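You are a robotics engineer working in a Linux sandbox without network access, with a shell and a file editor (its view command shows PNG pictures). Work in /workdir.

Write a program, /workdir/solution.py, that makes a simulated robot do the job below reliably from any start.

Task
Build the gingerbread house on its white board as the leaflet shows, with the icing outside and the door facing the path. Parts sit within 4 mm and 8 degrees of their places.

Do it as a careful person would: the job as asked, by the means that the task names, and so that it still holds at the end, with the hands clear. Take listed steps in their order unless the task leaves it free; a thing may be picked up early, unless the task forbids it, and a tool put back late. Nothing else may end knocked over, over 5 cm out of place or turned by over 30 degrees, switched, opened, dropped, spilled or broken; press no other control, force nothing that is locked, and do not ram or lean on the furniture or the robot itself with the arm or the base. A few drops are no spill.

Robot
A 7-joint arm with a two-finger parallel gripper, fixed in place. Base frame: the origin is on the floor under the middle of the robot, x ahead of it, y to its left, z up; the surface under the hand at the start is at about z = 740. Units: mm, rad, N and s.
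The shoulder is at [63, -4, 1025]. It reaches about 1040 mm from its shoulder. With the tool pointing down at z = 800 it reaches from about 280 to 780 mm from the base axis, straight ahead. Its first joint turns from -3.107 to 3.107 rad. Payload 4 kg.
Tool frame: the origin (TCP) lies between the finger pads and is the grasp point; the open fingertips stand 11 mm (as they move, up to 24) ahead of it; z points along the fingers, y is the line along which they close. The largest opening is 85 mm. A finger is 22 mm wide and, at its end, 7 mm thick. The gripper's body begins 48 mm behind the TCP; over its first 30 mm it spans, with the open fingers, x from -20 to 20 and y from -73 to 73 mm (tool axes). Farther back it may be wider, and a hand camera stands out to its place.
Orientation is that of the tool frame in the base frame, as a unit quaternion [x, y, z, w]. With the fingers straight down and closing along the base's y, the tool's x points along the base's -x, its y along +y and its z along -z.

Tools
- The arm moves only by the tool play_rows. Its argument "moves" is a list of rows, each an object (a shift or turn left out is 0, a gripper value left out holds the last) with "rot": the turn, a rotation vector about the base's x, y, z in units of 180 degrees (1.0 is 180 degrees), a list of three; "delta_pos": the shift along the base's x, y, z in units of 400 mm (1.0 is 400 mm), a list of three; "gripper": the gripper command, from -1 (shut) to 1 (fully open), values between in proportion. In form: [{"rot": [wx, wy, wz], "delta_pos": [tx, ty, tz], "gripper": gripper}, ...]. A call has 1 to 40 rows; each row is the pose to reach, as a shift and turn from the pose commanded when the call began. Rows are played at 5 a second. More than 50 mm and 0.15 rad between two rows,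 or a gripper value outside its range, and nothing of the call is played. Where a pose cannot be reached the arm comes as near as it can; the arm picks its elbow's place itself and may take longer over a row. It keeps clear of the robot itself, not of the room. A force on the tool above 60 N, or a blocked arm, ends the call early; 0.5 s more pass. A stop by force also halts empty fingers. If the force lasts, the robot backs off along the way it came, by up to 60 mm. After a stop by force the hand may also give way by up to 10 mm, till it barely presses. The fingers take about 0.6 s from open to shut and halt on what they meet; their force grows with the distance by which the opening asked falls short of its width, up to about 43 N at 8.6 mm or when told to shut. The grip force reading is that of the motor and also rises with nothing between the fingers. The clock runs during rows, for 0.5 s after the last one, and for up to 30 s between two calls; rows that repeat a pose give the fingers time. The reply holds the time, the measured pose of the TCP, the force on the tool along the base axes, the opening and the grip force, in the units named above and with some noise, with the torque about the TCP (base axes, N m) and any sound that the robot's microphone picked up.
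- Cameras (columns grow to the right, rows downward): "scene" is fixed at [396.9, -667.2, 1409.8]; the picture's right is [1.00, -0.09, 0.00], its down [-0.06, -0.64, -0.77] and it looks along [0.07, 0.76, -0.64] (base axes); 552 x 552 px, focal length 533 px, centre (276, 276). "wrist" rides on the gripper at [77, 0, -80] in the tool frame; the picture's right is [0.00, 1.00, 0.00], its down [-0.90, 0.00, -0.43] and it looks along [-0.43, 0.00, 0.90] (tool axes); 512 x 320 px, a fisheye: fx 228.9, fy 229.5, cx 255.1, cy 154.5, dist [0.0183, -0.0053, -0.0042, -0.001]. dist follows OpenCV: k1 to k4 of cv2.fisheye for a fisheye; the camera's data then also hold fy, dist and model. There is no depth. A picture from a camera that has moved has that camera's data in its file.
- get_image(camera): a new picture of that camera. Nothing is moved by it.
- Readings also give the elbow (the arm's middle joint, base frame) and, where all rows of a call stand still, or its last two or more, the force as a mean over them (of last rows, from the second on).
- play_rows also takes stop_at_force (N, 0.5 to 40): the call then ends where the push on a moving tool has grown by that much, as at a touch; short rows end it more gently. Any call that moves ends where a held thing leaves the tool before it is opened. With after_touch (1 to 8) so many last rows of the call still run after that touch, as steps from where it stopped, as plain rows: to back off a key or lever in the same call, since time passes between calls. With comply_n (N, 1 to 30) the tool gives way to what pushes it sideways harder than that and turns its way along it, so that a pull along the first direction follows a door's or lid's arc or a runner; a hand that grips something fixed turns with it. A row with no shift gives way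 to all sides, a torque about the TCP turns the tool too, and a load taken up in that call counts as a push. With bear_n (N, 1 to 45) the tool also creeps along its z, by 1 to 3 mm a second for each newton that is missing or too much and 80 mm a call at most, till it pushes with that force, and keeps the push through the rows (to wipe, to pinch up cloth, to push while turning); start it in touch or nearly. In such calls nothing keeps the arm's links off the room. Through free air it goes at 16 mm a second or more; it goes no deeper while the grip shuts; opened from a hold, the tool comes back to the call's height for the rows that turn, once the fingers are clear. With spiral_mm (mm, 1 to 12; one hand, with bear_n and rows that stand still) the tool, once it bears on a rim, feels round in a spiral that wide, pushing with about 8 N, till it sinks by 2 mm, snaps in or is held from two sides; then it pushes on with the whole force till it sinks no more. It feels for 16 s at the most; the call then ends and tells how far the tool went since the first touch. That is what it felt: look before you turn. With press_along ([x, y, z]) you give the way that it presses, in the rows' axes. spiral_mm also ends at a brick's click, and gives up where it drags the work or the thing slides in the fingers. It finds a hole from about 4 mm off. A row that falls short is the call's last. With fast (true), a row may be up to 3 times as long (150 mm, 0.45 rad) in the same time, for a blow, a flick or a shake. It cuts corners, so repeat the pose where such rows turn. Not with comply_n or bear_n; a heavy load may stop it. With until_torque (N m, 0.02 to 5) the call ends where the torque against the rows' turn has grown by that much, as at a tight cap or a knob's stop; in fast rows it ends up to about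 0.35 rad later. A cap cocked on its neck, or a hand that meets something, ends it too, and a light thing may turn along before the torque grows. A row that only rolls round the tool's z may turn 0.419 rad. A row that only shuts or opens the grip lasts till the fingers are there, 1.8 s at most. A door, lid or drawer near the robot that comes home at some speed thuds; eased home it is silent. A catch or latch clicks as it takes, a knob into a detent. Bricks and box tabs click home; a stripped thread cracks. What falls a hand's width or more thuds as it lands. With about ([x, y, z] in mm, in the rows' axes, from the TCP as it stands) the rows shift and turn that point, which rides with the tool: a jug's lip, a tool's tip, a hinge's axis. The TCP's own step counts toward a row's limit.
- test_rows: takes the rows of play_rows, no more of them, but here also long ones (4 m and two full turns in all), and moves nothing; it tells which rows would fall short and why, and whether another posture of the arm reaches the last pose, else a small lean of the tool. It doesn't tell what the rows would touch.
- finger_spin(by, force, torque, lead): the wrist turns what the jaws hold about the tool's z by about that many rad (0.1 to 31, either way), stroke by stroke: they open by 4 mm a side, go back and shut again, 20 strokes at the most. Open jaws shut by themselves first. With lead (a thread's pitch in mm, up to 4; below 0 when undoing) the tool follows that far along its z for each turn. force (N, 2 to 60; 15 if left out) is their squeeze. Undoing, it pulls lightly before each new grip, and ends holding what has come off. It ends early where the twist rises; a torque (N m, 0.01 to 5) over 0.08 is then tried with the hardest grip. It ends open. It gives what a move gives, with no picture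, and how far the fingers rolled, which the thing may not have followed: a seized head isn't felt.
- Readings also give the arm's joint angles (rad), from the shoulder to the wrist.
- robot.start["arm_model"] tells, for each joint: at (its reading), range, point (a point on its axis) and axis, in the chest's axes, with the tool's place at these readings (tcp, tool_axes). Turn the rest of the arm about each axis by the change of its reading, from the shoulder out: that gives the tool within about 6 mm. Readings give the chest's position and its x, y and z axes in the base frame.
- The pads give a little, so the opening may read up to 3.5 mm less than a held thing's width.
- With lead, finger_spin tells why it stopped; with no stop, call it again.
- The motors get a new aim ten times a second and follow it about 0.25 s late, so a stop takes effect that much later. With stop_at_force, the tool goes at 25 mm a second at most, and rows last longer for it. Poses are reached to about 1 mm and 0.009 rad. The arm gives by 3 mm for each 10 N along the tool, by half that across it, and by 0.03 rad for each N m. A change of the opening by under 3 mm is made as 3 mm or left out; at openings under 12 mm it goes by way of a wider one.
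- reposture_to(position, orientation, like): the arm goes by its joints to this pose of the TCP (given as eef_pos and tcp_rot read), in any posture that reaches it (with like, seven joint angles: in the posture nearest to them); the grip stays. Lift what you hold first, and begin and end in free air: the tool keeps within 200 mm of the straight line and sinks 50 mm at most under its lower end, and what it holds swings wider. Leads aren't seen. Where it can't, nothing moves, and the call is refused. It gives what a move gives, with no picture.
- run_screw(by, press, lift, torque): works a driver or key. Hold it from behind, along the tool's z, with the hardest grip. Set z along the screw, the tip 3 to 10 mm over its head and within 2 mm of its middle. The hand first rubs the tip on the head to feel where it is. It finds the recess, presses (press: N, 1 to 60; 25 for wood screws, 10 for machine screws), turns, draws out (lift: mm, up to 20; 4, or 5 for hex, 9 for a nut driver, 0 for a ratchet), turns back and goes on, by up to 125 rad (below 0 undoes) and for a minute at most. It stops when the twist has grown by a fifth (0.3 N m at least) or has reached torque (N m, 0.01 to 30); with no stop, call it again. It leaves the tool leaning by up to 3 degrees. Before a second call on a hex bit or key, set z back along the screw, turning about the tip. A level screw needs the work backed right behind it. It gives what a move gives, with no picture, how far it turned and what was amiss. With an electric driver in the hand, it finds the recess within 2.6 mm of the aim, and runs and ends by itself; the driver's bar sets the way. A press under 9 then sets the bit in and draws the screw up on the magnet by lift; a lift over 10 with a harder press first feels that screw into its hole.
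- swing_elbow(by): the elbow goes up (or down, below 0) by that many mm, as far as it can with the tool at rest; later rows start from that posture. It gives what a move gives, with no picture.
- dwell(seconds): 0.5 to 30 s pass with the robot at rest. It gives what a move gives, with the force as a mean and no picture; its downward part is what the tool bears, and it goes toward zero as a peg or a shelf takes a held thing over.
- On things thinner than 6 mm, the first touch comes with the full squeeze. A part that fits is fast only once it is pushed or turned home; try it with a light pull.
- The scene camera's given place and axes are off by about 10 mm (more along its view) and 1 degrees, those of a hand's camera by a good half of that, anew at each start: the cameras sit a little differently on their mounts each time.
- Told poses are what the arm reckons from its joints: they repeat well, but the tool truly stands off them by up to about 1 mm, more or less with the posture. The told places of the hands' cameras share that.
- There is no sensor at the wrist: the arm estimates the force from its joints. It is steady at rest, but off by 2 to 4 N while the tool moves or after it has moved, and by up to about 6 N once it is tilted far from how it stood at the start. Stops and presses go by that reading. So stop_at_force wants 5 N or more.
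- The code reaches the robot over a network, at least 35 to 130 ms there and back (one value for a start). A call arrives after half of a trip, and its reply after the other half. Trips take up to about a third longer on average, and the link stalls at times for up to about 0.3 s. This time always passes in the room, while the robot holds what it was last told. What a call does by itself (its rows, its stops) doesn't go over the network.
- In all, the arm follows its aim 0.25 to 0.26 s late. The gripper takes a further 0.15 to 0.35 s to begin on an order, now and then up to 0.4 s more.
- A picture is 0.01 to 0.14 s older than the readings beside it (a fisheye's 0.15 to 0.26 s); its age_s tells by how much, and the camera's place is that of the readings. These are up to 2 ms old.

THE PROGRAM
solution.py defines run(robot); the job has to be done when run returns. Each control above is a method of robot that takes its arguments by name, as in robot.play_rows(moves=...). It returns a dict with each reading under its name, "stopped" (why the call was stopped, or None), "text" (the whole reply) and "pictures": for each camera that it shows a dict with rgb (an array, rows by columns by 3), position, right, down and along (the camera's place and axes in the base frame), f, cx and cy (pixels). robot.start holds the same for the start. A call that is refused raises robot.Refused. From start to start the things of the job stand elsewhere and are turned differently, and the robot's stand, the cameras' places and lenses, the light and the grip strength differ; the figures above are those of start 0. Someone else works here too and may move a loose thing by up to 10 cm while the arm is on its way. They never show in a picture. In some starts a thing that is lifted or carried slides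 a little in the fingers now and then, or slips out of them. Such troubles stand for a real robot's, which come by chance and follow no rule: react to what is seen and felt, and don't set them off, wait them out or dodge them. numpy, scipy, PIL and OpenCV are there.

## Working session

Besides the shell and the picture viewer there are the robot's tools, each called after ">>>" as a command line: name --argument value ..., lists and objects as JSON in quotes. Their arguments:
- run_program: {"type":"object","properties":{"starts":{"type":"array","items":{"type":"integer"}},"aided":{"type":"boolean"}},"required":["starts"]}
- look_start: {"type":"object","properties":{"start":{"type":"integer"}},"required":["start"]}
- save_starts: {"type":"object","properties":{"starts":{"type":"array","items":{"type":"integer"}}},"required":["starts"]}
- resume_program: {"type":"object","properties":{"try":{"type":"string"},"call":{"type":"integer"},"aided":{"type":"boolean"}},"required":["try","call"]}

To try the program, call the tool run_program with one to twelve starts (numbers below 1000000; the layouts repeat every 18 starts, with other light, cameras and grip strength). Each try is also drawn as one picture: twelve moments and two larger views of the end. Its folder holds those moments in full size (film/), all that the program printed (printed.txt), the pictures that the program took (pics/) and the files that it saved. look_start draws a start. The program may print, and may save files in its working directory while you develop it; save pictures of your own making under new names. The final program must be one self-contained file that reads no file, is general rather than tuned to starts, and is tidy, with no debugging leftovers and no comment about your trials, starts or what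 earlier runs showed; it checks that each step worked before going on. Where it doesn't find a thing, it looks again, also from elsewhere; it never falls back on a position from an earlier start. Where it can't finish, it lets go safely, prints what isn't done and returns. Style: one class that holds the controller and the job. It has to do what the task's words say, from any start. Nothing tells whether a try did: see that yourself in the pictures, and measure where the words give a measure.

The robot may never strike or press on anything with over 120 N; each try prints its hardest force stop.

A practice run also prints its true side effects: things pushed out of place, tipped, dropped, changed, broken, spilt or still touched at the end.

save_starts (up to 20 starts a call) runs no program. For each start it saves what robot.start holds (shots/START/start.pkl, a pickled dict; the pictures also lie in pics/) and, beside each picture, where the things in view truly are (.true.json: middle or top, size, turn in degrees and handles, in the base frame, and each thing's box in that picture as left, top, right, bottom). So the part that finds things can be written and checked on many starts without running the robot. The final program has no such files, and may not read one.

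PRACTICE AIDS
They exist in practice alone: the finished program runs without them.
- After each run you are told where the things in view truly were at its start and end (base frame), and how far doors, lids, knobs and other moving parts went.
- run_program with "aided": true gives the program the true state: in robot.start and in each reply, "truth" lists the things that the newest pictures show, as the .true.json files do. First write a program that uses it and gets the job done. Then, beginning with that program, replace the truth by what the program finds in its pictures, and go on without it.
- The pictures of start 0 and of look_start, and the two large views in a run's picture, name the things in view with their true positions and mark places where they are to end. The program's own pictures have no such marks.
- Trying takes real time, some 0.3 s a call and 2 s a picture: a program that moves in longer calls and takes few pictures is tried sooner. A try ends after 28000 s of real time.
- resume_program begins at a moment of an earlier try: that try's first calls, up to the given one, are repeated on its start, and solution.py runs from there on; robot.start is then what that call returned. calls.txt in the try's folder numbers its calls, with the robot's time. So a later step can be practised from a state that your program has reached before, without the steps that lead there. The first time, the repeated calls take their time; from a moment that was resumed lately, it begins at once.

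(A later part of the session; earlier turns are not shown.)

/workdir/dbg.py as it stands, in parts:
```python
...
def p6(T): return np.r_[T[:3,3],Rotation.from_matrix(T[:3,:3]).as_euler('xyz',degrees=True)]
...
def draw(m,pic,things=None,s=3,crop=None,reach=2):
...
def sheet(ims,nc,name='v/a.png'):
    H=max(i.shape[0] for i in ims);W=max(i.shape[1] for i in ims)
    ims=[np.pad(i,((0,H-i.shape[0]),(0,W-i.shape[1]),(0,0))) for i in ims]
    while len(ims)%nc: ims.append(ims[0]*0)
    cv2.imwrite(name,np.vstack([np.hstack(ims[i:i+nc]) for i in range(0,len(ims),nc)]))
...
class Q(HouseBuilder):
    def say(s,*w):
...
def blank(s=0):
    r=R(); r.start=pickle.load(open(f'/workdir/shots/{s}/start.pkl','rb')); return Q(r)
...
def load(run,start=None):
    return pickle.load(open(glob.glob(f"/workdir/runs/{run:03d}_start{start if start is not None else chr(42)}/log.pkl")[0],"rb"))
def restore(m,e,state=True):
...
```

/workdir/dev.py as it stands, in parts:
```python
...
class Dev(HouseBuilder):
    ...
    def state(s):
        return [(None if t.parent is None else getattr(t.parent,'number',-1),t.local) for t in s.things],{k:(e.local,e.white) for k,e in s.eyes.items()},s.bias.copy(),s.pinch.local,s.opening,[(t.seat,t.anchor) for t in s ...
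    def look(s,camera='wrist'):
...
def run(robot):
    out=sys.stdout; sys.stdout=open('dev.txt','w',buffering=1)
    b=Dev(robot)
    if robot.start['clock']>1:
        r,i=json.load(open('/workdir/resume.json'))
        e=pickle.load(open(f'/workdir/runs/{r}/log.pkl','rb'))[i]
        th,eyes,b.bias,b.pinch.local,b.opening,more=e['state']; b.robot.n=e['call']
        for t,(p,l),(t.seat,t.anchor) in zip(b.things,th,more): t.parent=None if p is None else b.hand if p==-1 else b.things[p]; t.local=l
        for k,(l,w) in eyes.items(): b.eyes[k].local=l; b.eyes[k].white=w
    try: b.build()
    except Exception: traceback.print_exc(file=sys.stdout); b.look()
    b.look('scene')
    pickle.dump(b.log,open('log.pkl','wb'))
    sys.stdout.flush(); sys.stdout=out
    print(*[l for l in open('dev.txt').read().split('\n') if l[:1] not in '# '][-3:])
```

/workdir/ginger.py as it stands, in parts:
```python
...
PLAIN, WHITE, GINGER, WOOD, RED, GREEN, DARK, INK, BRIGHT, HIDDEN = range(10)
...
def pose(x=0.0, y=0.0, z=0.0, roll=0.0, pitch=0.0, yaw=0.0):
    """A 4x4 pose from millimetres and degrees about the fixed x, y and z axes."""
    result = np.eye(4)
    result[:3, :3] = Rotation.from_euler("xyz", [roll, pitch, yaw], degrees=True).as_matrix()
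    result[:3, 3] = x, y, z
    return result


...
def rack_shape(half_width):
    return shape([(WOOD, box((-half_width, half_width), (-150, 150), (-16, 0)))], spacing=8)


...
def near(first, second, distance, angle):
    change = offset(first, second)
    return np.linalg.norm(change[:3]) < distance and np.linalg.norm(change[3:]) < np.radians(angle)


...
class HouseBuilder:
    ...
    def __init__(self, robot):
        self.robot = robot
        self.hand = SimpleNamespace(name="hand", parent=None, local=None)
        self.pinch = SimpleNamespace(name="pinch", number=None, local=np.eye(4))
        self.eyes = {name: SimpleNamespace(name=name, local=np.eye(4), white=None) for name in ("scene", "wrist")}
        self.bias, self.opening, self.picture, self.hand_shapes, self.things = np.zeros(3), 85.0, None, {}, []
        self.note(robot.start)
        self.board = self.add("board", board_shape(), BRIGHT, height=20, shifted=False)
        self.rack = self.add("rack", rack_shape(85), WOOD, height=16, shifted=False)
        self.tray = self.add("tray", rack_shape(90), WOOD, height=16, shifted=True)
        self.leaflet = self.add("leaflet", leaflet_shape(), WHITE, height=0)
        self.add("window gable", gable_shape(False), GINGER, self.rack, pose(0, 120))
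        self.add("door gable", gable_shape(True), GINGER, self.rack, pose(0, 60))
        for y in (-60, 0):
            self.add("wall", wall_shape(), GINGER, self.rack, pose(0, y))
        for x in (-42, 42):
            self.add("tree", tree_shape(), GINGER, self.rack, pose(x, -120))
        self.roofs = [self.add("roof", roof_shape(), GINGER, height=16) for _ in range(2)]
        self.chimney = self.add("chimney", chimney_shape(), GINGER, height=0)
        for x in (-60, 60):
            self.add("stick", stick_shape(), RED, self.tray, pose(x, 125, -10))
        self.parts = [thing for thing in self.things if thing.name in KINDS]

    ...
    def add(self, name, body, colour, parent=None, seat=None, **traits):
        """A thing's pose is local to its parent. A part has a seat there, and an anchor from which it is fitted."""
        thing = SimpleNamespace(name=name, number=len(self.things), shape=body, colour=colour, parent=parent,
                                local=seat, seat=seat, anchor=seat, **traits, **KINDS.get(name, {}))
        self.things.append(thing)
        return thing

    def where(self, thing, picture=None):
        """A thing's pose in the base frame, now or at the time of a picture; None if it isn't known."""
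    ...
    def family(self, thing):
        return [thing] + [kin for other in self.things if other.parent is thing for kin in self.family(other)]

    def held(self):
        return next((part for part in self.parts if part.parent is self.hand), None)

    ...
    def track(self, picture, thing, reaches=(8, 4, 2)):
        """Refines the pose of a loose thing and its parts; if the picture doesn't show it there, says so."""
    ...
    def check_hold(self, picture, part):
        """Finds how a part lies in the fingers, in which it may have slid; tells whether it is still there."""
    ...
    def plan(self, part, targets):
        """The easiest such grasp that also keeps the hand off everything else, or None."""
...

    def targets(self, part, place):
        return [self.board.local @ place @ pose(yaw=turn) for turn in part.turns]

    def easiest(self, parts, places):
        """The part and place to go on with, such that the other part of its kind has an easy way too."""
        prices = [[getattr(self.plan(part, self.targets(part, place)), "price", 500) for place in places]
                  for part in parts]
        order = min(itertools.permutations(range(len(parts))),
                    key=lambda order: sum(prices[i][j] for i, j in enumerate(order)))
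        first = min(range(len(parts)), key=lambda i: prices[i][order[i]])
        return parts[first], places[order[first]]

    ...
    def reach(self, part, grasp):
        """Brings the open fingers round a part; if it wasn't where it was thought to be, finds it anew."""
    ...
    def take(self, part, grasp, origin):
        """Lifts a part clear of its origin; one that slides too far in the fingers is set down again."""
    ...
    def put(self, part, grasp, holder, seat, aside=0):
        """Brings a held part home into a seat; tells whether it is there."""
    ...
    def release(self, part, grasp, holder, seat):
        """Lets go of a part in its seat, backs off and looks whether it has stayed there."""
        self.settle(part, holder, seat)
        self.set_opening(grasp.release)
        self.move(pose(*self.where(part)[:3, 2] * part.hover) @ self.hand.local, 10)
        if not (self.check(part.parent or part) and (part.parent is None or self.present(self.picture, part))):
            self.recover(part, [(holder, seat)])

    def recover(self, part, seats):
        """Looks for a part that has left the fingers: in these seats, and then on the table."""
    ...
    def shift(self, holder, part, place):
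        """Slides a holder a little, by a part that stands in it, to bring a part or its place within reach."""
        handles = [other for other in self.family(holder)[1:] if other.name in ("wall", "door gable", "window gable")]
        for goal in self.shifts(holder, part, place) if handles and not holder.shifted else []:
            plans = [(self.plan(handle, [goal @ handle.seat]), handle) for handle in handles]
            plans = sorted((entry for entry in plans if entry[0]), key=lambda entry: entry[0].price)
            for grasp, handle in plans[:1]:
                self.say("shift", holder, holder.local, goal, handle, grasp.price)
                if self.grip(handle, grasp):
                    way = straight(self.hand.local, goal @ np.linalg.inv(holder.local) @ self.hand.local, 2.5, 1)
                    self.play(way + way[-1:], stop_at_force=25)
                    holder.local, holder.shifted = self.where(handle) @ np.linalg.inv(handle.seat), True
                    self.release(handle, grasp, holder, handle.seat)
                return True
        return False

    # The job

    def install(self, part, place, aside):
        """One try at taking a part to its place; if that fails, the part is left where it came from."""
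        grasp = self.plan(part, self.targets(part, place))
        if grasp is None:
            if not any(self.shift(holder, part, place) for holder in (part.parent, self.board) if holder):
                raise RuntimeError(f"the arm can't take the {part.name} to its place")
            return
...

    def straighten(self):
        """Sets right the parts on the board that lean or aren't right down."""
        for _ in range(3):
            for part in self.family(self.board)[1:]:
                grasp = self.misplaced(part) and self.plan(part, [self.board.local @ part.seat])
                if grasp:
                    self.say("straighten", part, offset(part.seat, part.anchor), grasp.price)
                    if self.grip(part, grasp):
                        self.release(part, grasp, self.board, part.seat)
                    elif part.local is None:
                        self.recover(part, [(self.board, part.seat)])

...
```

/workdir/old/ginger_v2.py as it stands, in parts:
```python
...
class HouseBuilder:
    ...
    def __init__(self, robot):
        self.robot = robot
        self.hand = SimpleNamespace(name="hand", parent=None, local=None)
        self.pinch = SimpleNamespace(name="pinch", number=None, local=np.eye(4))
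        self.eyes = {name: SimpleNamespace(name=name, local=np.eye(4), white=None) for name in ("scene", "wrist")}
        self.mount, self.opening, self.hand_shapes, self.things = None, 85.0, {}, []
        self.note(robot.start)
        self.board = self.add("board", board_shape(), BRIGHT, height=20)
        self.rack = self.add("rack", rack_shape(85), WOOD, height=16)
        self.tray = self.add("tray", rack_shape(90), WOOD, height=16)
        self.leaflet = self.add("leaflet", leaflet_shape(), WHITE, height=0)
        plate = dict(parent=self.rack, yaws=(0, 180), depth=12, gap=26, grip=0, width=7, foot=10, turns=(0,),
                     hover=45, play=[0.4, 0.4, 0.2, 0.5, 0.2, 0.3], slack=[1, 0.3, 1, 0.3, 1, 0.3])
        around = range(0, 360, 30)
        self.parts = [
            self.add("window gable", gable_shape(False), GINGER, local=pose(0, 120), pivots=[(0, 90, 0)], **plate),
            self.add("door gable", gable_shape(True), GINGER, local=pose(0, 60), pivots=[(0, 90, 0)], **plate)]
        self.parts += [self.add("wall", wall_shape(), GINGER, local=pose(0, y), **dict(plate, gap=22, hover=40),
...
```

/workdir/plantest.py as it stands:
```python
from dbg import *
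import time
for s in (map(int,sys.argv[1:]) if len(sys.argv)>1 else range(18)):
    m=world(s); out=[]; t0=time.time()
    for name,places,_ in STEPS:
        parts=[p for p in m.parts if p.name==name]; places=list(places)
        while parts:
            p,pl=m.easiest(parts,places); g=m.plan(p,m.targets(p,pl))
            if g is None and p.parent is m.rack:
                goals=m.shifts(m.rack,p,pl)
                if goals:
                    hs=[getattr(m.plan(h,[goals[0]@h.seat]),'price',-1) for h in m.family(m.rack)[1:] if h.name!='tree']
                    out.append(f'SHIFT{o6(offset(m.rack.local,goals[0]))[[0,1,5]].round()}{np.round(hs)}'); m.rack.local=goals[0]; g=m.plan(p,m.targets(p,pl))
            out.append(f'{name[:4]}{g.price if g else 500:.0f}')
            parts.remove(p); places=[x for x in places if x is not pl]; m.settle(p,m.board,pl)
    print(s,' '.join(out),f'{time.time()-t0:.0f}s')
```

```bash
cd /workdir && cat > ed.py <<'E'
class Ed:
    def __init__(s,f='ginger.py'): s.f=f; s.s=open(f).read()
    def rep(s,a,b,n=1):
        assert s.s.count(a)==n,(s.s.count(a),a)
        s.s=s.s.replace(a,b)
    def between(s,a,b,new):
        i=s.s.index(a); j=s.s.index(b,i) if b else len(s.s)
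        s.s=s.s[:i]+new+s.s[j:]
    def __enter__(s): return s
    def __exit__(s,t,*a):
        if t is None: open(s.f,'w').write(s.s)
E
python - <<'E'
from ed import Ed
with Ed() as e:
    e.between('    # The job','    def straighten(self','''    def carry(self, part, grasp, holder, seat, aside=0):
        """One try at taking a part to a seat; if that fails, the part is left where it came from."""
        self.say("carry", part, grasp.price, grasp.tool)
        origin = (part.parent, part.seat) if part.parent else (None, part.local)
        if part.name == "roof":
            origin = self.tray, np.linalg.inv(self.tray.local) @ part.local
        seats, self.origins[part.number] = [origin], origin
        if self.take(part, grasp, origin):
            seats.insert(0, (holder, seat @ pose(yaw=part.turns[grasp.target])))
            for (holder, seat), side_step in zip(seats, (aside, 0)):
                if part.parent is self.hand and self.put(part, grasp, holder, seat, side_step):
                    self.release(part, grasp, holder, seat)
        if part.parent is self.hand:
            raise RuntimeError(f"the {part.name} goes neither into its place nor back")
        if part.local is None:
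            self.recover(part, seats)

    def relay(self, part):
        """Moves a part to where its twin came from, to be gripped anew there."""
        for twin in self.family(self.board):
            if twin.name == part.name:
                holder, seat = self.origins[twin.number]
                grasp = self.plan(part, self.targets(part, holder, seat))
                if grasp and not near(self.where(part), self.where(holder) @ seat, 20, 181):
                    self.carry(part, grasp, holder, seat)
                    return True
        return False

    # The job

    def install(self, part, place, aside):
        """One try at taking a part to its place, or at bringing the two within the arm's reach."""
        grasp = self.plan(part, self.targets(part, self.board, place))
        if grasp:
            self.carry(part, grasp, self.board, place, aside)
        elif not (self.shift(part.parent, part, place) or self.relay(part) or self.shift(self.board, part, place)):
            raise RuntimeError(f"the arm can't take the {part.name} to its place")

''')
    e.rep('''    def targets(self, part, place):
        return [self.board.local @ place @ pose(yaw=turn) for turn in part.turns]''','''    def targets(self, part, holder, seat):
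        return [self.where(holder) @ seat @ pose(yaw=turn) for turn in part.turns]''')
    e.rep('self.targets(part, place)','self.targets(part, self.board, place)',2)
    e.rep('''        handles = [other for other in self.family(holder)[1:] if other.name in ("wall", "door gable", "window gable")]
''','''        handles = [other for other in self.parts
                   if holder and other.parent is holder and other.name in ("wall", "door gable", "window gable")]
''')
    e.rep('self.tray = self.add("tray", rack_shape(90), WOOD, height=16, shifted=True)','self.tray = self.add("tray", rack_shape(90), WOOD, height=16)')
    e.rep('''self.bias, self.opening, self.picture, self.hand_shapes, self.things = np.zeros(3), 85.0, None, {}, []''','''self.bias, self.opening, self.picture = np.zeros(3), 85.0, None
        self.things, self.origins, self.hand_shapes = [], {}, {}''')
with Ed('plantest.py') as e: e.rep('m.targets(p,pl)','m.targets(p,m.board,pl)',2)
with Ed('dev.py') as e:
    e.rep("[(t.seat,t.anchor) for t in s.things]","[(t.seat,t.anchor) for t in s.things],{k:(getattr(h,'number',None),l) for k,(h,l) in s.origins.items()}")
    e.rep("b.opening,more=e['state']","b.opening,more,orig=e['state']; b.origins={k:(None if h is None else b.things[h],l) for k,(h,l) in orig.items()}")
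E
python -m pyflakes ginger.py 2>&1 | head; cat > t22.py <<'E'
# replay logged pictures through the new track/check_hold
from dbg import *
import time
m=blank(0)
for s,idx in ((2,(17,18,19,20)),(7,(18,19,20)),(11,(57,58)),(13,(8,9)),(10,(49,))):
    L=load(17,s)
    for i in idx:
        p=restore(m,L[i]); print(s,i,L[i]['tag']); t0=time.time()
        if m.held(): m.check_hold(p,m.held())
        if L[i]['tag']=='put': m.track(p,m.board)
        if s==10: m.track(p,m.chimney)
        print('      %.1fs'%(time.time()-t0))
E
python t22.py
```

```text
python3.13: No module named pyflakes
2 17 put
   choose wall [0.78] False [ 0.43 -0.15 -0.17  0.2   0.79  0.1 ]
   track board 0.93 0.69 [-0.13 -0.18  0.38  0.07  0.07  0.1 ]
      0.2s
2 18 put
   choose wall [0.78] False [-0.22 -0.08 -0.08  0.14 -0.19  0.04]
   choose window gable [0.1  0.1  0.94 0.05] True [-0.08  0.29  0.23  6.81 -0.07  0.5 ]
   track board 0.98 0.71 [-0.11  1.11  0.37 -0.12 -0.08 -0.42]
      0.4s
2 19 put
   choose wall [0.79] False [-0.22 -0.08 -0.07  0.12 -0.22  0.07]
   choose window gable [0.07 0.07 0.06 0.05] False [-0.01 -0.   -0.02 -0.05  0.   -0.1 ]
   track board 0.49 0.54 [-0.34  0.11  0.13 -0.01 -0.13 -0.09]
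      0.3s
2 20 put
   choose wall [0.67] False [ 0.1  -0.08 -0.06  0.14  0.28  0.12]
   choose window gable [0.14 0.14 0.02 0.05] False [-0.07 -0.6   0.    0.73 -0.04  0.49]
   track board 0.68 0.54 [ 0.07 -0.29 -0.02 -0.06 -0.13 -0.03]
      0.3s
7 18 put
   choose wall [0.23 0.38 0.18 0.2  0.26 0.23 0.24 0.2  0.21] False [ 0.2  -0.3   0.01  0.34 -0.12 -0.14]
   choose window gable [0.04 0.04 0.92 0.03] True [-0.08 -0.02  0.04  7.19 -0.02  0.02]
   track board 0.95 0.69 [ 0.02  0.05 -0.05  0.06  0.03 -0.09]
      0.6s
7 19 install
      0.0s
7 20 reach
      0.0s
11 57 take
   choose tree [0.69] False [ 1.13  1.29  0.11 -0.04  0.2  -0.11]
      0.0s
11 58 take
   choose tree [0.2  0.31 0.68 0.64 0.43 0.06 0.06 0.02 0.  ] True [-0.05  0.17 -6.05  0.   -0.19 -0.03]
      0.2s
13 8 take
   choose window gable [0.6] False [-0.19 -0.05  0.04 -0.02  0.16 -0.08]
      0.0s
13 9 take
   choose window gable [0.07 0.18 0.23 0.2  0.1  0.09 0.33 0.28 0.48] True [ -1.24  -0.11 -28.13   0.18  -0.49   0.05]
      0.3s
10 49 reach
   track chimney 0.80 0.96 [-0.21 -0.01  0.    0.   -0.   -0.37]
      0.0s
```

```bash
cd /workdir && python - <<'E'
from dbg import *
L=load(17,2)
for i in range(17,30):
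    if i<len(L): print(i,[(t['centre'],t['yaw'],t['tilt']) for t in L[i]['truth'] if 'window' in t['name'] or 'board' in t['name']], p6(L[i]['state'][0][0][1]))
m=blank(0); ims=[]
for i in (18,19):
    p=restore(m,L[i]); m.track(p,m.board); ims.append(draw(m,p,None,s=3,crop=(100,0,420,260)))
sheet(ims,2)
E
```

```text
17 [([604.0, 119.0, 750.0], -74.0, 0), ([673.0, 138.0, 811.0], 106.0, 0)] [605.16 119.28 759.79  -0.13   0.04 -74.47]
18 [([604.0, 119.0, 750.0], -74.0, 0), ([680.0, 140.0, 811.0], 106.0, 7)] [604.96 119.36 760.16  -0.06   0.11 -74.37]
19 [([604.0, 119.0, 750.0], -74.0, 0), ([680.0, 140.0, 811.0], 106.0, 7)] [604.96 119.36 760.16  -0.06   0.11 -74.37]
20 [([604.0, 119.0, 750.0], -74.0, 0), ([680.0, 140.0, 811.0], 106.0, 7)] [604.96 119.36 760.16  -0.06   0.11 -74.37]
21 [([604.0, 119.0, 750.0], -74.0, 0), ([680.0, 140.0, 811.0], 106.0, 7)] [604.7  119.22 760.14  -0.12  -0.02 -74.4 ]
22 [([604.0, 119.0, 750.0], -74.0, 0), ([680.0, 140.0, 811.0], 106.0, 7)] [604.7  119.22 760.14  -0.12  -0.02 -74.4 ]
23 [([604.0, 119.0, 750.0], -74.0, 0), ([680.0, 140.0, 811.0], 106.0, 7)] [604.7  119.22 760.14  -0.12  -0.02 -74.4 ]
24 [([604.0, 119.0, 750.0], -74.0, 0), ([681.0, 140.0, 811.0], 106.0, 8)] [604.88 119.96 760.04  -0.2   -0.18 -74.36]
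25 [([604.0, 119.0, 750.0], -74.0, 0), ([680.0, 140.0, 811.0], 106.0, 8)] [604.88 119.96 760.04  -0.2   -0.18 -74.36]
26 [([604.0, 119.0, 750.0], -74.0, 0), ([680.0, 140.0, 811.0], 106.0, 7)] [604.88 119.96 760.04  -0.2   -0.18 -74.36]
27 [([604.0, 119.0, 750.0], -74.0, 0), ([680.0, 140.0, 811.0], 106.0, 8)] [604.9  119.72 759.93  -0.31  -0.11 -74.37]
28 [([604.0, 119.0, 750.0], -74.0, 0), ([680.0, 140.0, 811.0], 106.0, 7)] [604.9  119.72 759.93  -0.31  -0.11 -74.37]
29 [([604.0, 119.0, 750.0], -74.0, 0), ([680.0, 140.0, 811.0], 106.0, 7)] [604.9  119.72 759.93  -0.31  -0.11 -74.37]
   choose window gable [0.1  0.1  0.93 0.07] True [-0.07  0.29  0.22  6.79 -0.06  0.52]
   track board 0.98 0.71 [-0.1   1.14  0.38 -0.13 -0.08 -0.43]
   choose window gable [0.07 0.07 0.09 0.07] False [-0.01 -0.   -0.02 -0.05  0.   -0.1 ]
   track board 0.49 0.54 [-0.34  0.11  0.13 -0.01 -0.13 -0.09]
```

View /workdir/v/a.png

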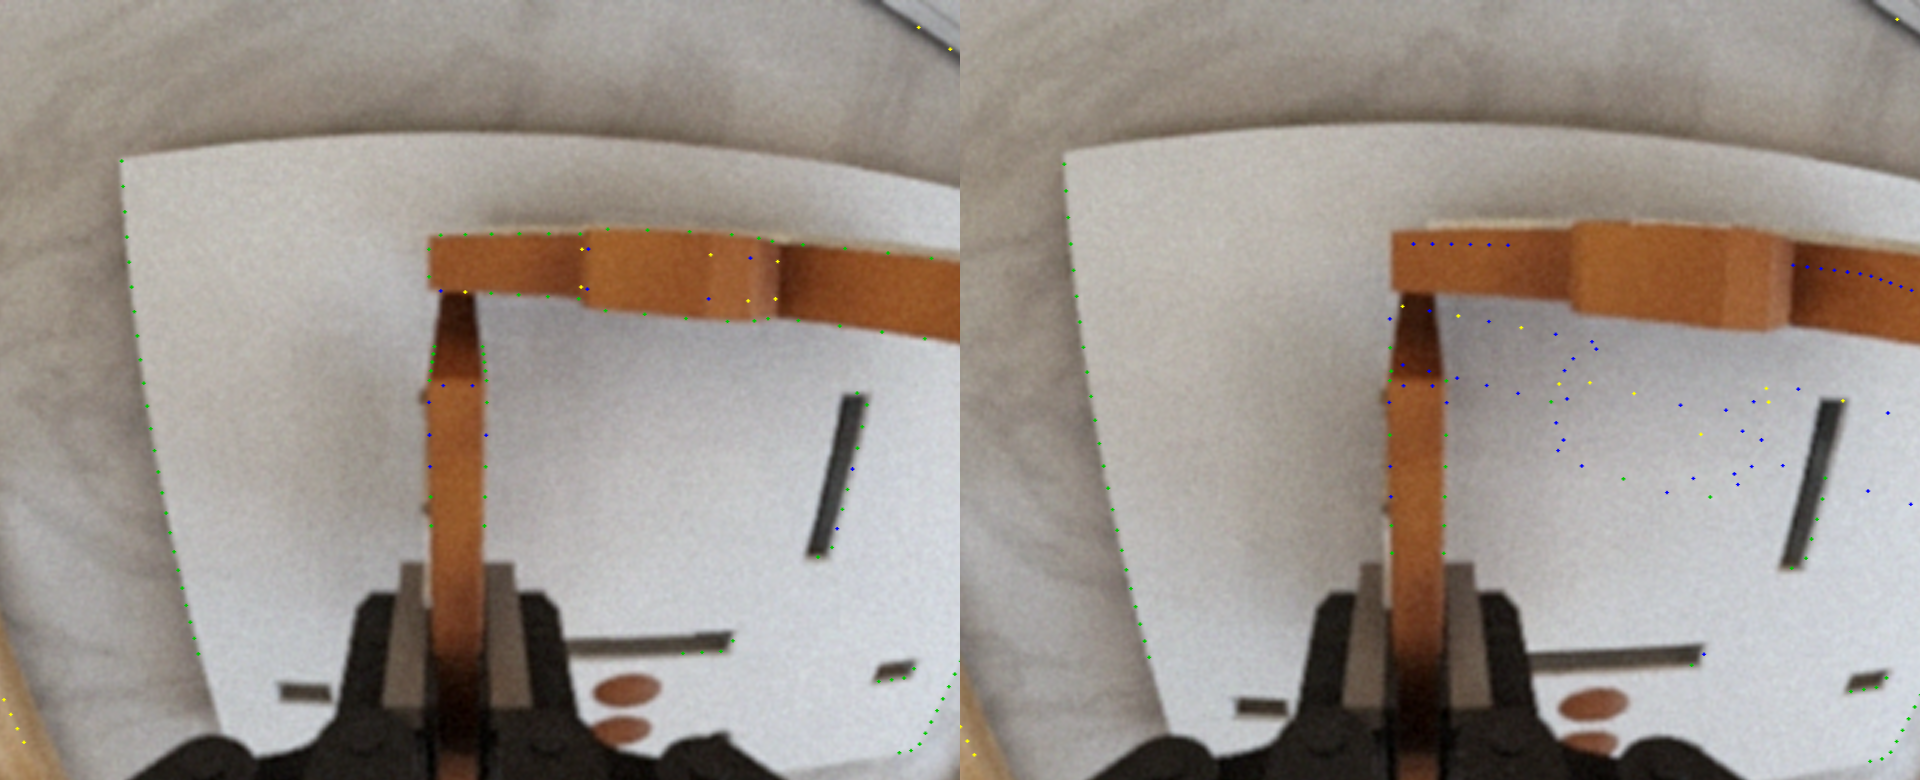

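```bash
cd /workdir && wc -l ginger.py dev.py dbg.py && sed -n 1,420p ginger.py
```

```text
 1285 ginger.py
   65 dev.py
   67 dbg.py
 1417 total
"""Builds the gingerbread house of the leaflet on its slotted board."""
import itertools
from types import SimpleNamespace

import cv2
import numpy as np
from scipy.ndimage import gaussian_filter1d, map_coordinates
from scipy.spatial import ConvexHull
from scipy.spatial.transform import Rotation

TABLE = 740.0
SHOULDER = np.array([60.0, 0.0, 1025.0])
UPPER_ARM, FOREARM, HAND = 420.7, 314.5, 309.5
FINGERTIP, LIFT = 24.0, 28.0
SHORTEST_SPAN, LONGEST_SPAN = 265.0, 727.0
PLAIN, WHITE, GINGER, WOOD, RED, GREEN, DARK, INK, BRIGHT, HIDDEN = range(10)
TINTS = np.array([[0.92, 0.92, 0.92], [1.0, 1.0, 1.0], [0.7, 0.42, 0.22], [1.05, 0.87, 0.6], [0.7, 0.2, 0.25],
                  [0.2, 0.4, 0.2], [0.3, 0.3, 0.3], [0.5, 0.35, 0.3], [1.12, 1.15, 1.17], [0.2, 0.2, 0.2]])
SURVEY = [(600, 70), (600, -230), (560, 380)]
SURE = {"board": 0.6, "rack": 0.55, "tray": 0.5, "leaflet": 0.4, "roof": 0.6, "chimney": 0.6}


def pose(x=0.0, y=0.0, z=0.0, roll=0.0, pitch=0.0, yaw=0.0):
    """A 4x4 pose from millimetres and degrees about the fixed x, y and z axes."""
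    result = np.eye(4)
    result[:3, :3] = Rotation.from_euler("xyz", [roll, pitch, yaw], degrees=True).as_matrix()
    result[:3, 3] = x, y, z
    return result


def nudge(step):
    """A 4x4 pose from a shift and a rotation vector."""
    result = pose(*step[:3])
    result[:3, :3] = Rotation.from_rotvec(step[3:]).as_matrix()
    return result


def offset(start, end):
    """The shift and rotation vector from one pose to another, in the first one's axes."""
    change = np.linalg.inv(start) @ end
    return np.r_[change[:3, 3], Rotation.from_matrix(change[:3, :3]).as_rotvec()]


def placed(frame, points):
    return points @ frame[:3, :3].T + frame[:3, 3]


def unit(vectors):
    return vectors / (np.linalg.norm(vectors, axis=-1, keepdims=True) + 1e-12)


def box(xs, ys, zs):
    return list(itertools.product(xs, ys, zs))


def upright(outline, ys=(-3.5, 3.5)):
    return [(x, y, z) for x, z in outline for y in ys]


def level(outline, zs):
    return [(x, y, z) for x, y in outline for z in zs]


def arc(x, y, radius, start=0, end=360, count=13, squash=1.0):
    angles = np.radians(np.linspace(start, end, count))
    return list(zip(x + radius * np.cos(angles), y + squash * radius * np.sin(angles)))


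def turned(profile, count=17):
    return [point for radius, z in profile for point in level(arc(0, 0, radius, count=count), [z])]


def mirrored(outline):
    return outline + [(-x, z) for x, z in reversed(outline)]


def dots_along(corners, spacing):
    """Evenly spread points on a polyline, with their tangents."""
    rows = []
    for start, end in zip(np.array(corners[:-1], float), np.array(corners[1:], float)):
        count = max(1, round(np.linalg.norm(end - start) / spacing))
        rows += [np.r_[start + (end - start) * (k + 0.5) / count, unit(end - start)] for k in range(count)]
    return rows


def shape(pieces, icing=(), spacing=4.0):
    """A body of convex coloured pieces: its planes, surface points, edges and icing lines."""
    planes, cloud, edges, skins = [], [], [], {}
    for colour, corners in pieces:
        hull = ConvexHull(np.array(corners, float))
        planes.append(np.unique(hull.equations.round(5) + 0.0, axis=0))
        for face, (triangle, others) in enumerate(zip(hull.simplices, hull.neighbors)):
            points = hull.points[triangle]
            count = int(np.linalg.norm(points - np.roll(points, 1, 0), axis=1).max() / spacing) + 1
            shares = np.array([(i, j, count - i - j) for i in range(count + 1) for j in range(count + 1 - i)])
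            cloud += list(shares @ points / count)
            area = np.linalg.norm(np.cross(points[1] - points[0], points[2] - points[0]))
            skins.setdefault(colour, []).append((area, points))
            for k, other in enumerate(others):
                if other > face and hull.equations[face, :3] @ hull.equations[other, :3] < 0.999:
                    edges += dots_along(np.delete(points, k, 0), spacing)
    cloud, edges = np.array(cloud), np.array(edges)
    cloud = cloud[np.unique((cloud / [spacing, spacing, spacing]).round(), axis=0, return_index=True)[1]]
    edges = edges[np.unique(edges[:, :3].round(), axis=0, return_index=True)[1]]
    corners = np.vstack([corners for _, corners in pieces])
    centre = (corners.min(0) + corners.max(0)) / 2
    counts = [len(group) for group in planes]
    chance, probes = np.random.default_rng(0), []
    for areas, triangles in (map(np.array, zip(*skin)) for skin in skins.values()):
        chosen = triangles[chance.choice(len(areas), 70, p=areas / areas.sum())]
        probes.append(np.einsum("nk,nkj->nj", chance.dirichlet([1, 1, 1], 70), chosen))
    rim = edges[chance.choice(len(edges), 120), :3]
    probes.append(rim + 8 * unit((rim - centre) / np.ptp(corners, axis=0)))
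    return SimpleNamespace(
        planes=np.vstack(planes), owner=np.repeat(np.arange(len(counts)), counts),
        starts=np.cumsum([0] + counts[:-1]), colours=np.array([colour for colour, _ in pieces]),
        corners=corners, cloud=np.vstack([cloud, corners]), edges=edges, probes=np.vstack(probes),
        icing=np.array([dot for line in icing for dot in dots_along(line, spacing)]).reshape(-1, 6),
        centre=centre, radius=np.linalg.norm(corners - centre, axis=1).max())


def tab(half):
    return GINGER, box((-half, half), (-3.5, 3.5), (0, -8)) + box((2 - half, half - 2), (-1.5, 1.5), [-10])


def piped(outline):
    return upright(outline, [-3.9])


def gable_shape(door):
    pieces = [(GINGER, upright(mirrored([(55, 0), (55, 65), (0, 111.15)]))), tab(30)]
    peg = upright([(28.3, 0), (28.3, 9), (30.7, 12), (41.9, 12), (44.3, 9), (44.3, 0)])
    pieces += [(GINGER, placed(pose(z=111.15, pitch=40, yaw=yaw), np.array(peg))) for yaw in (0, 180)]
    icing = [piped(mirrored([(51, 3), (51, 62.5), (0.01, 105.5)]))]
    if door:
        doorway = [(15.5, 2)] + arc(0, 35.2, 15.5, 0, 180, 9) + [(-15.5, 2)]
        return shape(pieces + [(RED, upright(doorway, (-3.7, -3)))], icing + [piped(doorway)])
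    frame = mirrored([(0.01, 37.5), (14, 37.5), (14, 65.5), (0.01, 65.5)])
    return shape(pieces + [(HIDDEN, box((-12, 12), (-3.6, 3.6), (40, 64)))], icing + [piped(frame)])


def wall_shape():
    windows = [(WHITE, box((x - 12.5, x + 12.5), (-4, -3), (16.5, 41.5))) for x in (-22.5, 22.5)]
    scallops = [piped(arc(x, 58, 7.5, 200, 340, 5)) for x in np.arange(-37.5, 38, 15)]
    return shape([(GINGER, box((-49, 49), (-3.5, 3.5), (0, 63))), tab(24)] + windows, scallops)


def tree_shape():
    tiers = [mirrored(side) for side in ([(22, 0), (9.4, 23)], [(18, 23), (7, 44)], [(13, 44), (0, 66)])]
    return shape([(GINGER, upright(tier)) for tier in tiers] + [tab(8)]
                 + [(GREEN, upright(tier, (-3.8, -3))) for tier in tiers], spacing=3)


def roof_shape():
    pieces = [(GINGER, box(xs, (-44, top), (0, 7)))
              for xs, top in (((-70, -9.8), 43.6), ((-9.8, 9.8), 35.5), ((9.8, 70), 43.6))]
    pieces += [(DARK, box((x - 4.6, x + 4.6), (-1.15, 16.65), (6, 7.1))) for x in (-53.5, 53.5)]
    pieces.append((RED, turned([(9.2, 7), (9.2, 15), (8, 19.5), (4.6, 23), (0.5, 24)])))
    rows = {31: np.arange(-60, 61, 15), 13.6: (-37.5, -22.5, 22.5, 37.5), -3.4: (-30, -15, 15, 30),
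            -16.6: np.arange(-52.5, 53, 15), -30.6: np.arange(-60, 61, 15)}
    return shape(pieces, [level(arc(x, y, 7.5, 205, 335, 4), [7.4]) for y, xs in rows.items() for x in xs])


def chimney_shape():
    pieces = [(WHITE, box((-17.6, 17.6), (-9.1, 9.1), (50.7, 54.6))),
              (GINGER, box((-17, 17), (-8, 8), (20.5, 50.5))),
              (GINGER, upright(mirrored([(4, 0), (6, 2), (6, 20.5)]), (-8, 8)))]
    pieces += [(GINGER, upright([(6 * s, 20.5), (17 * s, 11.5), (17 * s, 20.5)], (-8, 8))) for s in (-1, 1)]
    return shape(pieces, [upright([(-15, z), (15, z)], [y]) for z in (30, 40) for y in (-8.4, 8.4)], spacing=3)


def stick_shape():
    ball = turned(arc(0, 61.5, 8.5, -80, 80, 7))
    return shape([(RED, ball), (WHITE, turned([(3.5, 0), (5, 1.5), (5, 55)]))], spacing=3)


def board_shape():
    slots = [(0, 71.3, 30.5, 3.9), (0, -35.3, 30.5, 3.9), (51.4, 18, 3.9, 24.6), (-51.4, 18, 3.9, 24.6),
             (98.6, -54.7, 8.5, 3.9), (-98.6, -54.7, 8.5, 3.9)]
    pieces = [(BRIGHT, box((-130, 130), (-100, 100), (-20, 0))),
              (RED, box((-130.3, 130.3), (-100.3, 100.3), (-16, -4)))]
    pieces += [(DARK, box((x - a, x + a), (y - b, y + b), (-1, 0.05))) for x, y, a, b in slots]
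    pieces += [(DARK, level(arc(x, -79.7, 5.35), (-1, 0.05))) for x in (-35.9, 35.9)]
    pieces += [(GINGER, level(arc(0, y, 11, count=17, squash=0.67), (-0.2, 0.3))) for y in (-53, -71, -89)]
    return shape(pieces, spacing=6)


def hand_shape(gap, fingers_only=False):
    """The gripper at an opening, with its camera and the wrist, in tool axes."""
    half = gap / 2
    tip = FINGERTIP - 57 * (1 - np.sqrt(1 - ((half - 5) / 57) ** 2))
    pieces = [box((-20, 20), (-75, 75), (-78, -48)),
              box((-38, 38), (-45, 45), [-100]) + box((-22, 22), (-70, 70), [-78]),
              turned([(47, -100), (47, -HAND - 46)], 9),
              box((66, 102), (-14, 14), (-120, -80)) + box([38], (-14, 14), (-132, -103)),
              box((-57, -30), (-20, 20), (-128, -84)), box((0, 83), (-47, 47), (-166, -138))]
    for s in (-1, 1):
        pieces.append(box((-11, 11), (s * half, s * (half + 7)), (tip, tip - 37.5))
                      + box((-11, 11), [s * (half + 14)], (tip - 6.5, tip - 37.5)))
        pieces.append(box((-14, 14), (s * (half + 2), s * (half + 15)), [tip - 28])
                      + box((-20, 20), (s * (half + 4), s * (half + 37 - 0.13 * gap)), [tip - 44])
                      + box((-20, 20), (s * 8, s * (64 + 0.13 * gap)), [-65]))
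    return shape([(HIDDEN, piece) for piece in (pieces[:1] + pieces[6:] if fingers_only else pieces)], spacing=40)


def cast(body, origin, rays):
    """Where rays first meet a shape: distance, colour and surface normal, all in the shape's axes."""
    distance, colour, normal = np.full(len(rays), np.inf), np.zeros(len(rays), int), np.zeros((len(rays), 3))
    middle = body.centre - origin
    near = np.flatnonzero(middle @ middle - (unit(rays) @ middle) ** 2 < body.radius ** 2 + 1)
    slope = rays[near] @ body.planes[:, :3].T + 1e-12
    reach = -(body.planes[:, :3] @ origin + body.planes[:, 3]) / slope
    inward = np.where(slope < 0, reach, -np.inf)
    enter = np.maximum.reduceat(inward, body.starts, axis=1)
    leave = np.minimum.reduceat(np.where(slope > 0, reach, np.inf), body.starts, axis=1)
    enter[(enter > leave) | (enter < 0)] = np.inf
    piece = enter.argmin(1)
    distance[near], colour[near] = enter.min(1), body.colours[piece]
    normal[near] = body.planes[np.where(body.owner == piece[:, None], inward, -np.inf).argmax(1), :3]
    return distance, colour, normal


def leaflet_shape():
    """The leaflet leans back from its lower edge; its brown pictures tell where it stands."""
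    pictures = [(96, 52, 25, 24), (-95, 58, 24, 22), (-40, 235, 10, 11), (55, 232, 17, 12), (147, 232, 19, 14),
                (-147, 138, 17, 16), (-50, 112, 25, 10), (50, 137, 19, 16), (150, 137, 19, 16)]
    pieces = [(WHITE, box((-210, 210), (0, 3), (0, 297)))]
    pieces += [(INK, box((x - a, x + a), (-0.3, 1), (z - b, z + b))) for x, z, a, b in pictures]
    return shape([(colour, placed(pose(roll=-27), np.array(corners))) for colour, corners in pieces], spacing=12)


def rack_shape(half_width):
    return shape([(WOOD, box((-half_width, half_width), (-150, 150), (-16, 0)))], spacing=8)


def gap_to(body, points):
    """How near the points come to a shape, negative if one is inside."""
    low, high = body.corners.min(0) - 40, body.corners.max(0) + 40
    points = points[((points > low) & (points < high)).all(1)]
    sides = points @ body.planes[:, :3].T + body.planes[:, 3]
    return np.maximum.reduceat(sides, body.starts, axis=1).min(initial=40.0)


def arm_joints(tool):
    """Joint angles for a tool pose with the elbow up, or None where the arm can't get there."""
    wrist = tool[:3, 3] - HAND * tool[:3, 2] - SHOULDER
    span = np.linalg.norm(wrist)
    if not SHORTEST_SPAN < span < LONGEST_SPAN:
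        return None
    elbow = np.arccos((span ** 2 - UPPER_ARM ** 2 - FOREARM ** 2) / (2 * UPPER_ARM * FOREARM))
    turn = np.arctan2(wrist[1], wrist[0])
    lean = np.arccos(wrist[2] / span) - np.arcsin(FOREARM * np.sin(elbow) / span)
    rest = Rotation.from_euler("ZY", [turn, lean + elbow]).as_matrix().T @ tool[:3, :3] * [-1, -1, 1]
    joints = np.array([turn, lean, 0, elbow, -np.arctan2(rest[1, 2], rest[0, 2]), np.arccos(rest[2, 2]),
                       -np.arctan2(rest[2, 1], -rest[2, 0])])
    return joints if abs(turn) < 1.6 and abs(joints[4]) < 2.3 and 0.15 < joints[5] < 1.98 else None


def tool_poses(joints):
    """The tool's poses for rows of joint angles with the elbow up."""
    upper = Rotation.from_euler("ZY", joints[:, :2])
    lower = Rotation.from_euler("ZY", np.c_[joints[:, 0], joints[:, 1] + joints[:, 3]])
    axes = (lower * Rotation.from_euler("ZYZ", joints[:, 4:] * [-1, 1, -1])).as_matrix() * [-1, -1, 1]
    poses = np.tile(np.eye(4), (len(joints), 1, 1))
    poses[:, :3, :3] = axes
    poses[:, :3, 3] = (SHOULDER + upper.apply([0, 0, UPPER_ARM]) + lower.apply([0, 0, FOREARM])
                       + HAND * axes[:, :, 2])
    return poses


def strain(tool):
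    """How awkward a tool pose is for the arm: 0 is easy, infinite is out of reach."""
    joints = arm_joints(tool)
    if joints is None or abs(joints[6]) > 2.85:
        return np.inf
    excess = [0.75 - joints[3], joints[3] - 2.2, joints[5] - 1.75, 0.5 - joints[5], abs(joints[6]) - 2.5]
    return 60 * np.maximum(excess, 0).sum()


def straight(start, end, step, turn=6.3):
    """Poses on the straight way from one pose to another, some mm or degrees apart, the first one left out."""
    change = offset(start, end)
    count = int(max(np.linalg.norm(change[:3]) / step, np.degrees(np.linalg.norm(change[3:])) / turn)) + 1
    return [start @ nudge(change * k / count) for k in range(1, count + 1)]


def swing(stations, fineness=1):
    """Poses on the way through these joint angles, a row apart or some times finer."""
    poses = []
    for start, end in zip(stations[:-1], stations[1:]):
        rough = tool_poses(np.linspace(start, end, 9))
        steps = np.array([offset(a, b) for a, b in zip(rough[:-1], rough[1:])])
        count = int(8 * max(np.linalg.norm(steps[:, :3], axis=1).max() / 32,
                            np.linalg.norm(steps[:, 3:], axis=1).max() / 0.12)) + 1
        poses += list(tool_poses(np.linspace(start, end, count * fineness + 1)[1:]))
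        poses.append(poses[-1])
    return poses


def raised(tool, height):
    """A tool pose lifted by some height, and drawn in where the arm would be too short for that."""
    lifted = pose(z=height) @ tool
    wrist = lifted[:3, 3] - HAND * lifted[:3, 2] - SHOULDER
    spare = np.sqrt(max((LONGEST_SPAN - 1) ** 2 - wrist[2] ** 2, 0)) - np.linalg.norm(wrist[:2])
    lifted[:2, 3] += unit(wrist[:2]) * min(spare, 0)
    return lifted


def ramp(values, low, high):
    return np.clip((values - low) / (high - low), 0, 1)


def likenesses(rgb):
    """For each pixel of a white-balanced picture, how much it looks like each of the colours."""
    red, green, blue = np.moveaxis(np.log(cv2.GaussianBlur(rgb, (0, 0), 0.7) + 0.03), 2, 0)
    hue, strength = np.degrees(np.arctan2(green - blue, red - green)), np.hypot(red - green, green - blue)
    maps = np.zeros(rgb.shape[:2] + (HIDDEN + 1,), np.float32)
    tinted, grey = ramp(strength, 0.1, 0.25), ramp(strength, 0.3, 0.15)
    woody = ramp(hue, 49, 54) * ramp(strength, 0.68, 0.55)
    maps[..., WOOD] = tinted * woody * ramp(hue, 80, 70)
    maps[..., GINGER] = tinted * (1 - woody) * ramp(hue, 20, 32) * ramp(hue, 70, 60) * ramp(red, -1.2, -0.7)
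    maps[..., RED] = ramp(strength, 0.15, 0.4) * ramp(np.abs(hue), 30, 18)
    maps[..., GREEN] = tinted * ramp(hue, 68, 85)
    maps[..., WHITE] = grey * ramp(green, -0.6, -0.2)
    maps[..., BRIGHT] = maps[..., WHITE] * (0.6 + 0.4 * ramp(green, 0.0, 0.12))
    maps[..., DARK] = ramp(cv2.morphologyEx(green, cv2.MORPH_BLACKHAT, np.ones((17, 17))), 0.15, 0.6)
    maps[..., INK] = ramp(green, -0.1, -0.5) * ramp(strength, 0.04, 0.15)
    return maps


def project(picture, points):
    """Pixels of points in the base frame; far outside the picture for those that the lens doesn't see."""
    local = placed(np.linalg.inv(picture.told @ picture.eye.local), points)
    side = np.hypot(local[..., 0], local[..., 1]) + 1e-9
    angle = np.arctan2(side, local[..., 2])
    if picture.dist is None:
        radius = np.tan(np.minimum(angle, 1.4))
    else:
        radius = np.where(angle > 1.3, 9, angle * np.polyval(picture.dist, angle ** 2))
    return local[..., :2] * (radius / side)[..., None] * picture.focal + picture.centre


def sight(picture, pixels):
    """The camera's place and the rays through some pixels, in the base frame."""
    flat = (pixels - picture.centre) / picture.focal
    radius = np.linalg.norm(flat, axis=1)
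    angle = np.arctan(radius)
    for _ in range(0 if picture.dist is None else 4):
        angle = radius / np.polyval(picture.dist, np.minimum(angle, 1.4) ** 2)
    frame = picture.told @ picture.eye.local
    return frame[:3, 3], np.c_[unit(flat) * np.sin(angle)[:, None], np.cos(angle)] @ frame[:3, :3].T


def in_view(picture, pixels, border=3):
    inside = ((pixels >= border) & (pixels <= np.array(picture.rgb.shape[1::-1]) - 1 - border)).all(-1)
    return inside & (picture.dist is None or np.linalg.norm(pixels - picture.centre, axis=-1) < 243)


def sampled(image, pixels):
    """An image's values at a table of pixels."""
    return cv2.remap(image, pixels.astype(np.float32), None, cv2.INTER_CUBIC, borderMode=cv2.BORDER_REPLICATE)


def near(first, second, distance, angle):
    change = offset(first, second)
    return np.linalg.norm(change[:3]) < distance and np.linalg.norm(change[3:]) < np.radians(angle)


DOWN = pose(pitch=180)
CAMERA = pose(77, 0, -80, roll=-25.48, yaw=90)
ROOF = pose(z=111.15, roll=40) @ pose(y=-44.05)

# The leaflet's steps: the part, its places on the board, and the side step that keeps it off its neighbours.
STEPS = [("window gable", [pose(0, 71.3, yaw=180)], 0),
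         ("wall", [pose(51.4, 17.7, yaw=90), pose(-51.4, 17.7, yaw=-90)], 5),
         ("door gable", [pose(0, -35.4)], 6),
         ("roof", [pose(0, 18, yaw=90) @ ROOF, pose(0, 18, yaw=-90) @ ROOF], 0),
         ("chimney", [pose(0, 18, 94.7)], 0),
         ("tree", [pose(98.6, -54.7), pose(-98.6, -54.7)], 0),
         ("stick", [pose(35.9, -79.7, -10), pose(-35.9, -79.7, -10)], 0)]

# How each kind of part is handled, in mm and degrees.
# pivots: grasp points (x, z, price); yaws: ways of gripping; turns: ways of sitting in its place;
# gap, grip: the opening before and while it is held; depth: of the fingertips beyond the grasp point;
# foot: how deep it goes in; hover: how high the hand waits over it; spare: how far it may slide in the fingers;
# play, slack: spreads of its pose in a slot and in the fingers; upsets: wrong poses that it can rest in.
PLATE = dict(yaws=(0, 180), turns=(0,), width=7, gap=26, grip=0, depth=12, foot=10, hover=45, spare=12,
             play=[0.4, 0.4, 0.2, 0.8, 0.2, 0.3], slack=[0.7, 0.3, 0.3, 0.3, 0.5, 0.3],
             upsets=[pose(roll=6), pose(roll=-6)])
KINDS = {
    "window gable": dict(PLATE, pivots=[(0, 90, 0)]),
    "door gable": dict(PLATE, pivots=[(0, 90, 0)]),
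    "wall": dict(PLATE, gap=22, hover=40,
                 pivots=[(0, 50, 0), (0, 59, 10), (22, 57, 14), (-22, 57, 14), (33, 57, 20), (-33, 57, 20)]),
    "tree": dict(PLATE, pivots=[(0, 46, 0)]),
    "roof": dict(pivots=[(0, 19.5, 0)], yaws=range(0, 360, 30), turns=(0,), width=18.4, gap=44, grip=13.5, depth=10,
                 foot=12, hover=35, spare=4, play=[0.8, 0.8, 0.5, 1, 0.5, 0.5], slack=[1.5, 1.5, 1.5, 3, 3, 4],
                 upsets=[pose(z=6)]),
    "chimney": dict(pivots=[(0, 48, 0)], yaws=(0, 90, 180, 270), turns=(0, 180), width=19, gap=44, grip=0, depth=10,
                    foot=24, hover=35, spare=6, play=[1, 1.5, 0.5, 2, 2, 3], slack=[1, 0.5, 0.3, 1, 1, 1],
                    upsets=[pose(z=9), pose(z=18)]),
    "stick": dict(pivots=[(0, 61.5, 0)], yaws=range(0, 360, 30), turns=range(0, 360, 30), width=17, gap=40, grip=13,
                  depth=9, foot=10, hover=35, spare=4, play=[0.4, 0.4, 0.2, 1.5, 1.5, 0],
                  slack=[0.4, 0.4, 0.3, 0.4, 0.4, 0],
                  upsets=[pose(roll=6.5, yaw=yaw) @ pose(yaw=-yaw) for yaw in range(0, 360, 60)])}


class HouseBuilder:
    """Keeps a model of the table up to date from pictures, and moves the parts to their places."""

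    def __init__(self, robot):
        self.robot = robot
        self.hand = SimpleNamespace(name="hand", parent=None, local=None)
        self.pinch = SimpleNamespace(name="pinch", number=None, local=np.eye(4))
        self.eyes = {name: SimpleNamespace(name=name, local=np.eye(4), white=None) for name in ("scene", "wrist")}
        self.bias, self.opening, self.picture = np.zeros(3), 85.0, None
        self.things, self.origins, self.hand_shapes = [], {}, {}
        self.note(robot.start)
        self.board = self.add("board", board_shape(), BRIGHT, height=20, shifted=False)
        self.rack = self.add("rack", rack_shape(85), WOOD, height=16, shifted=False)
```

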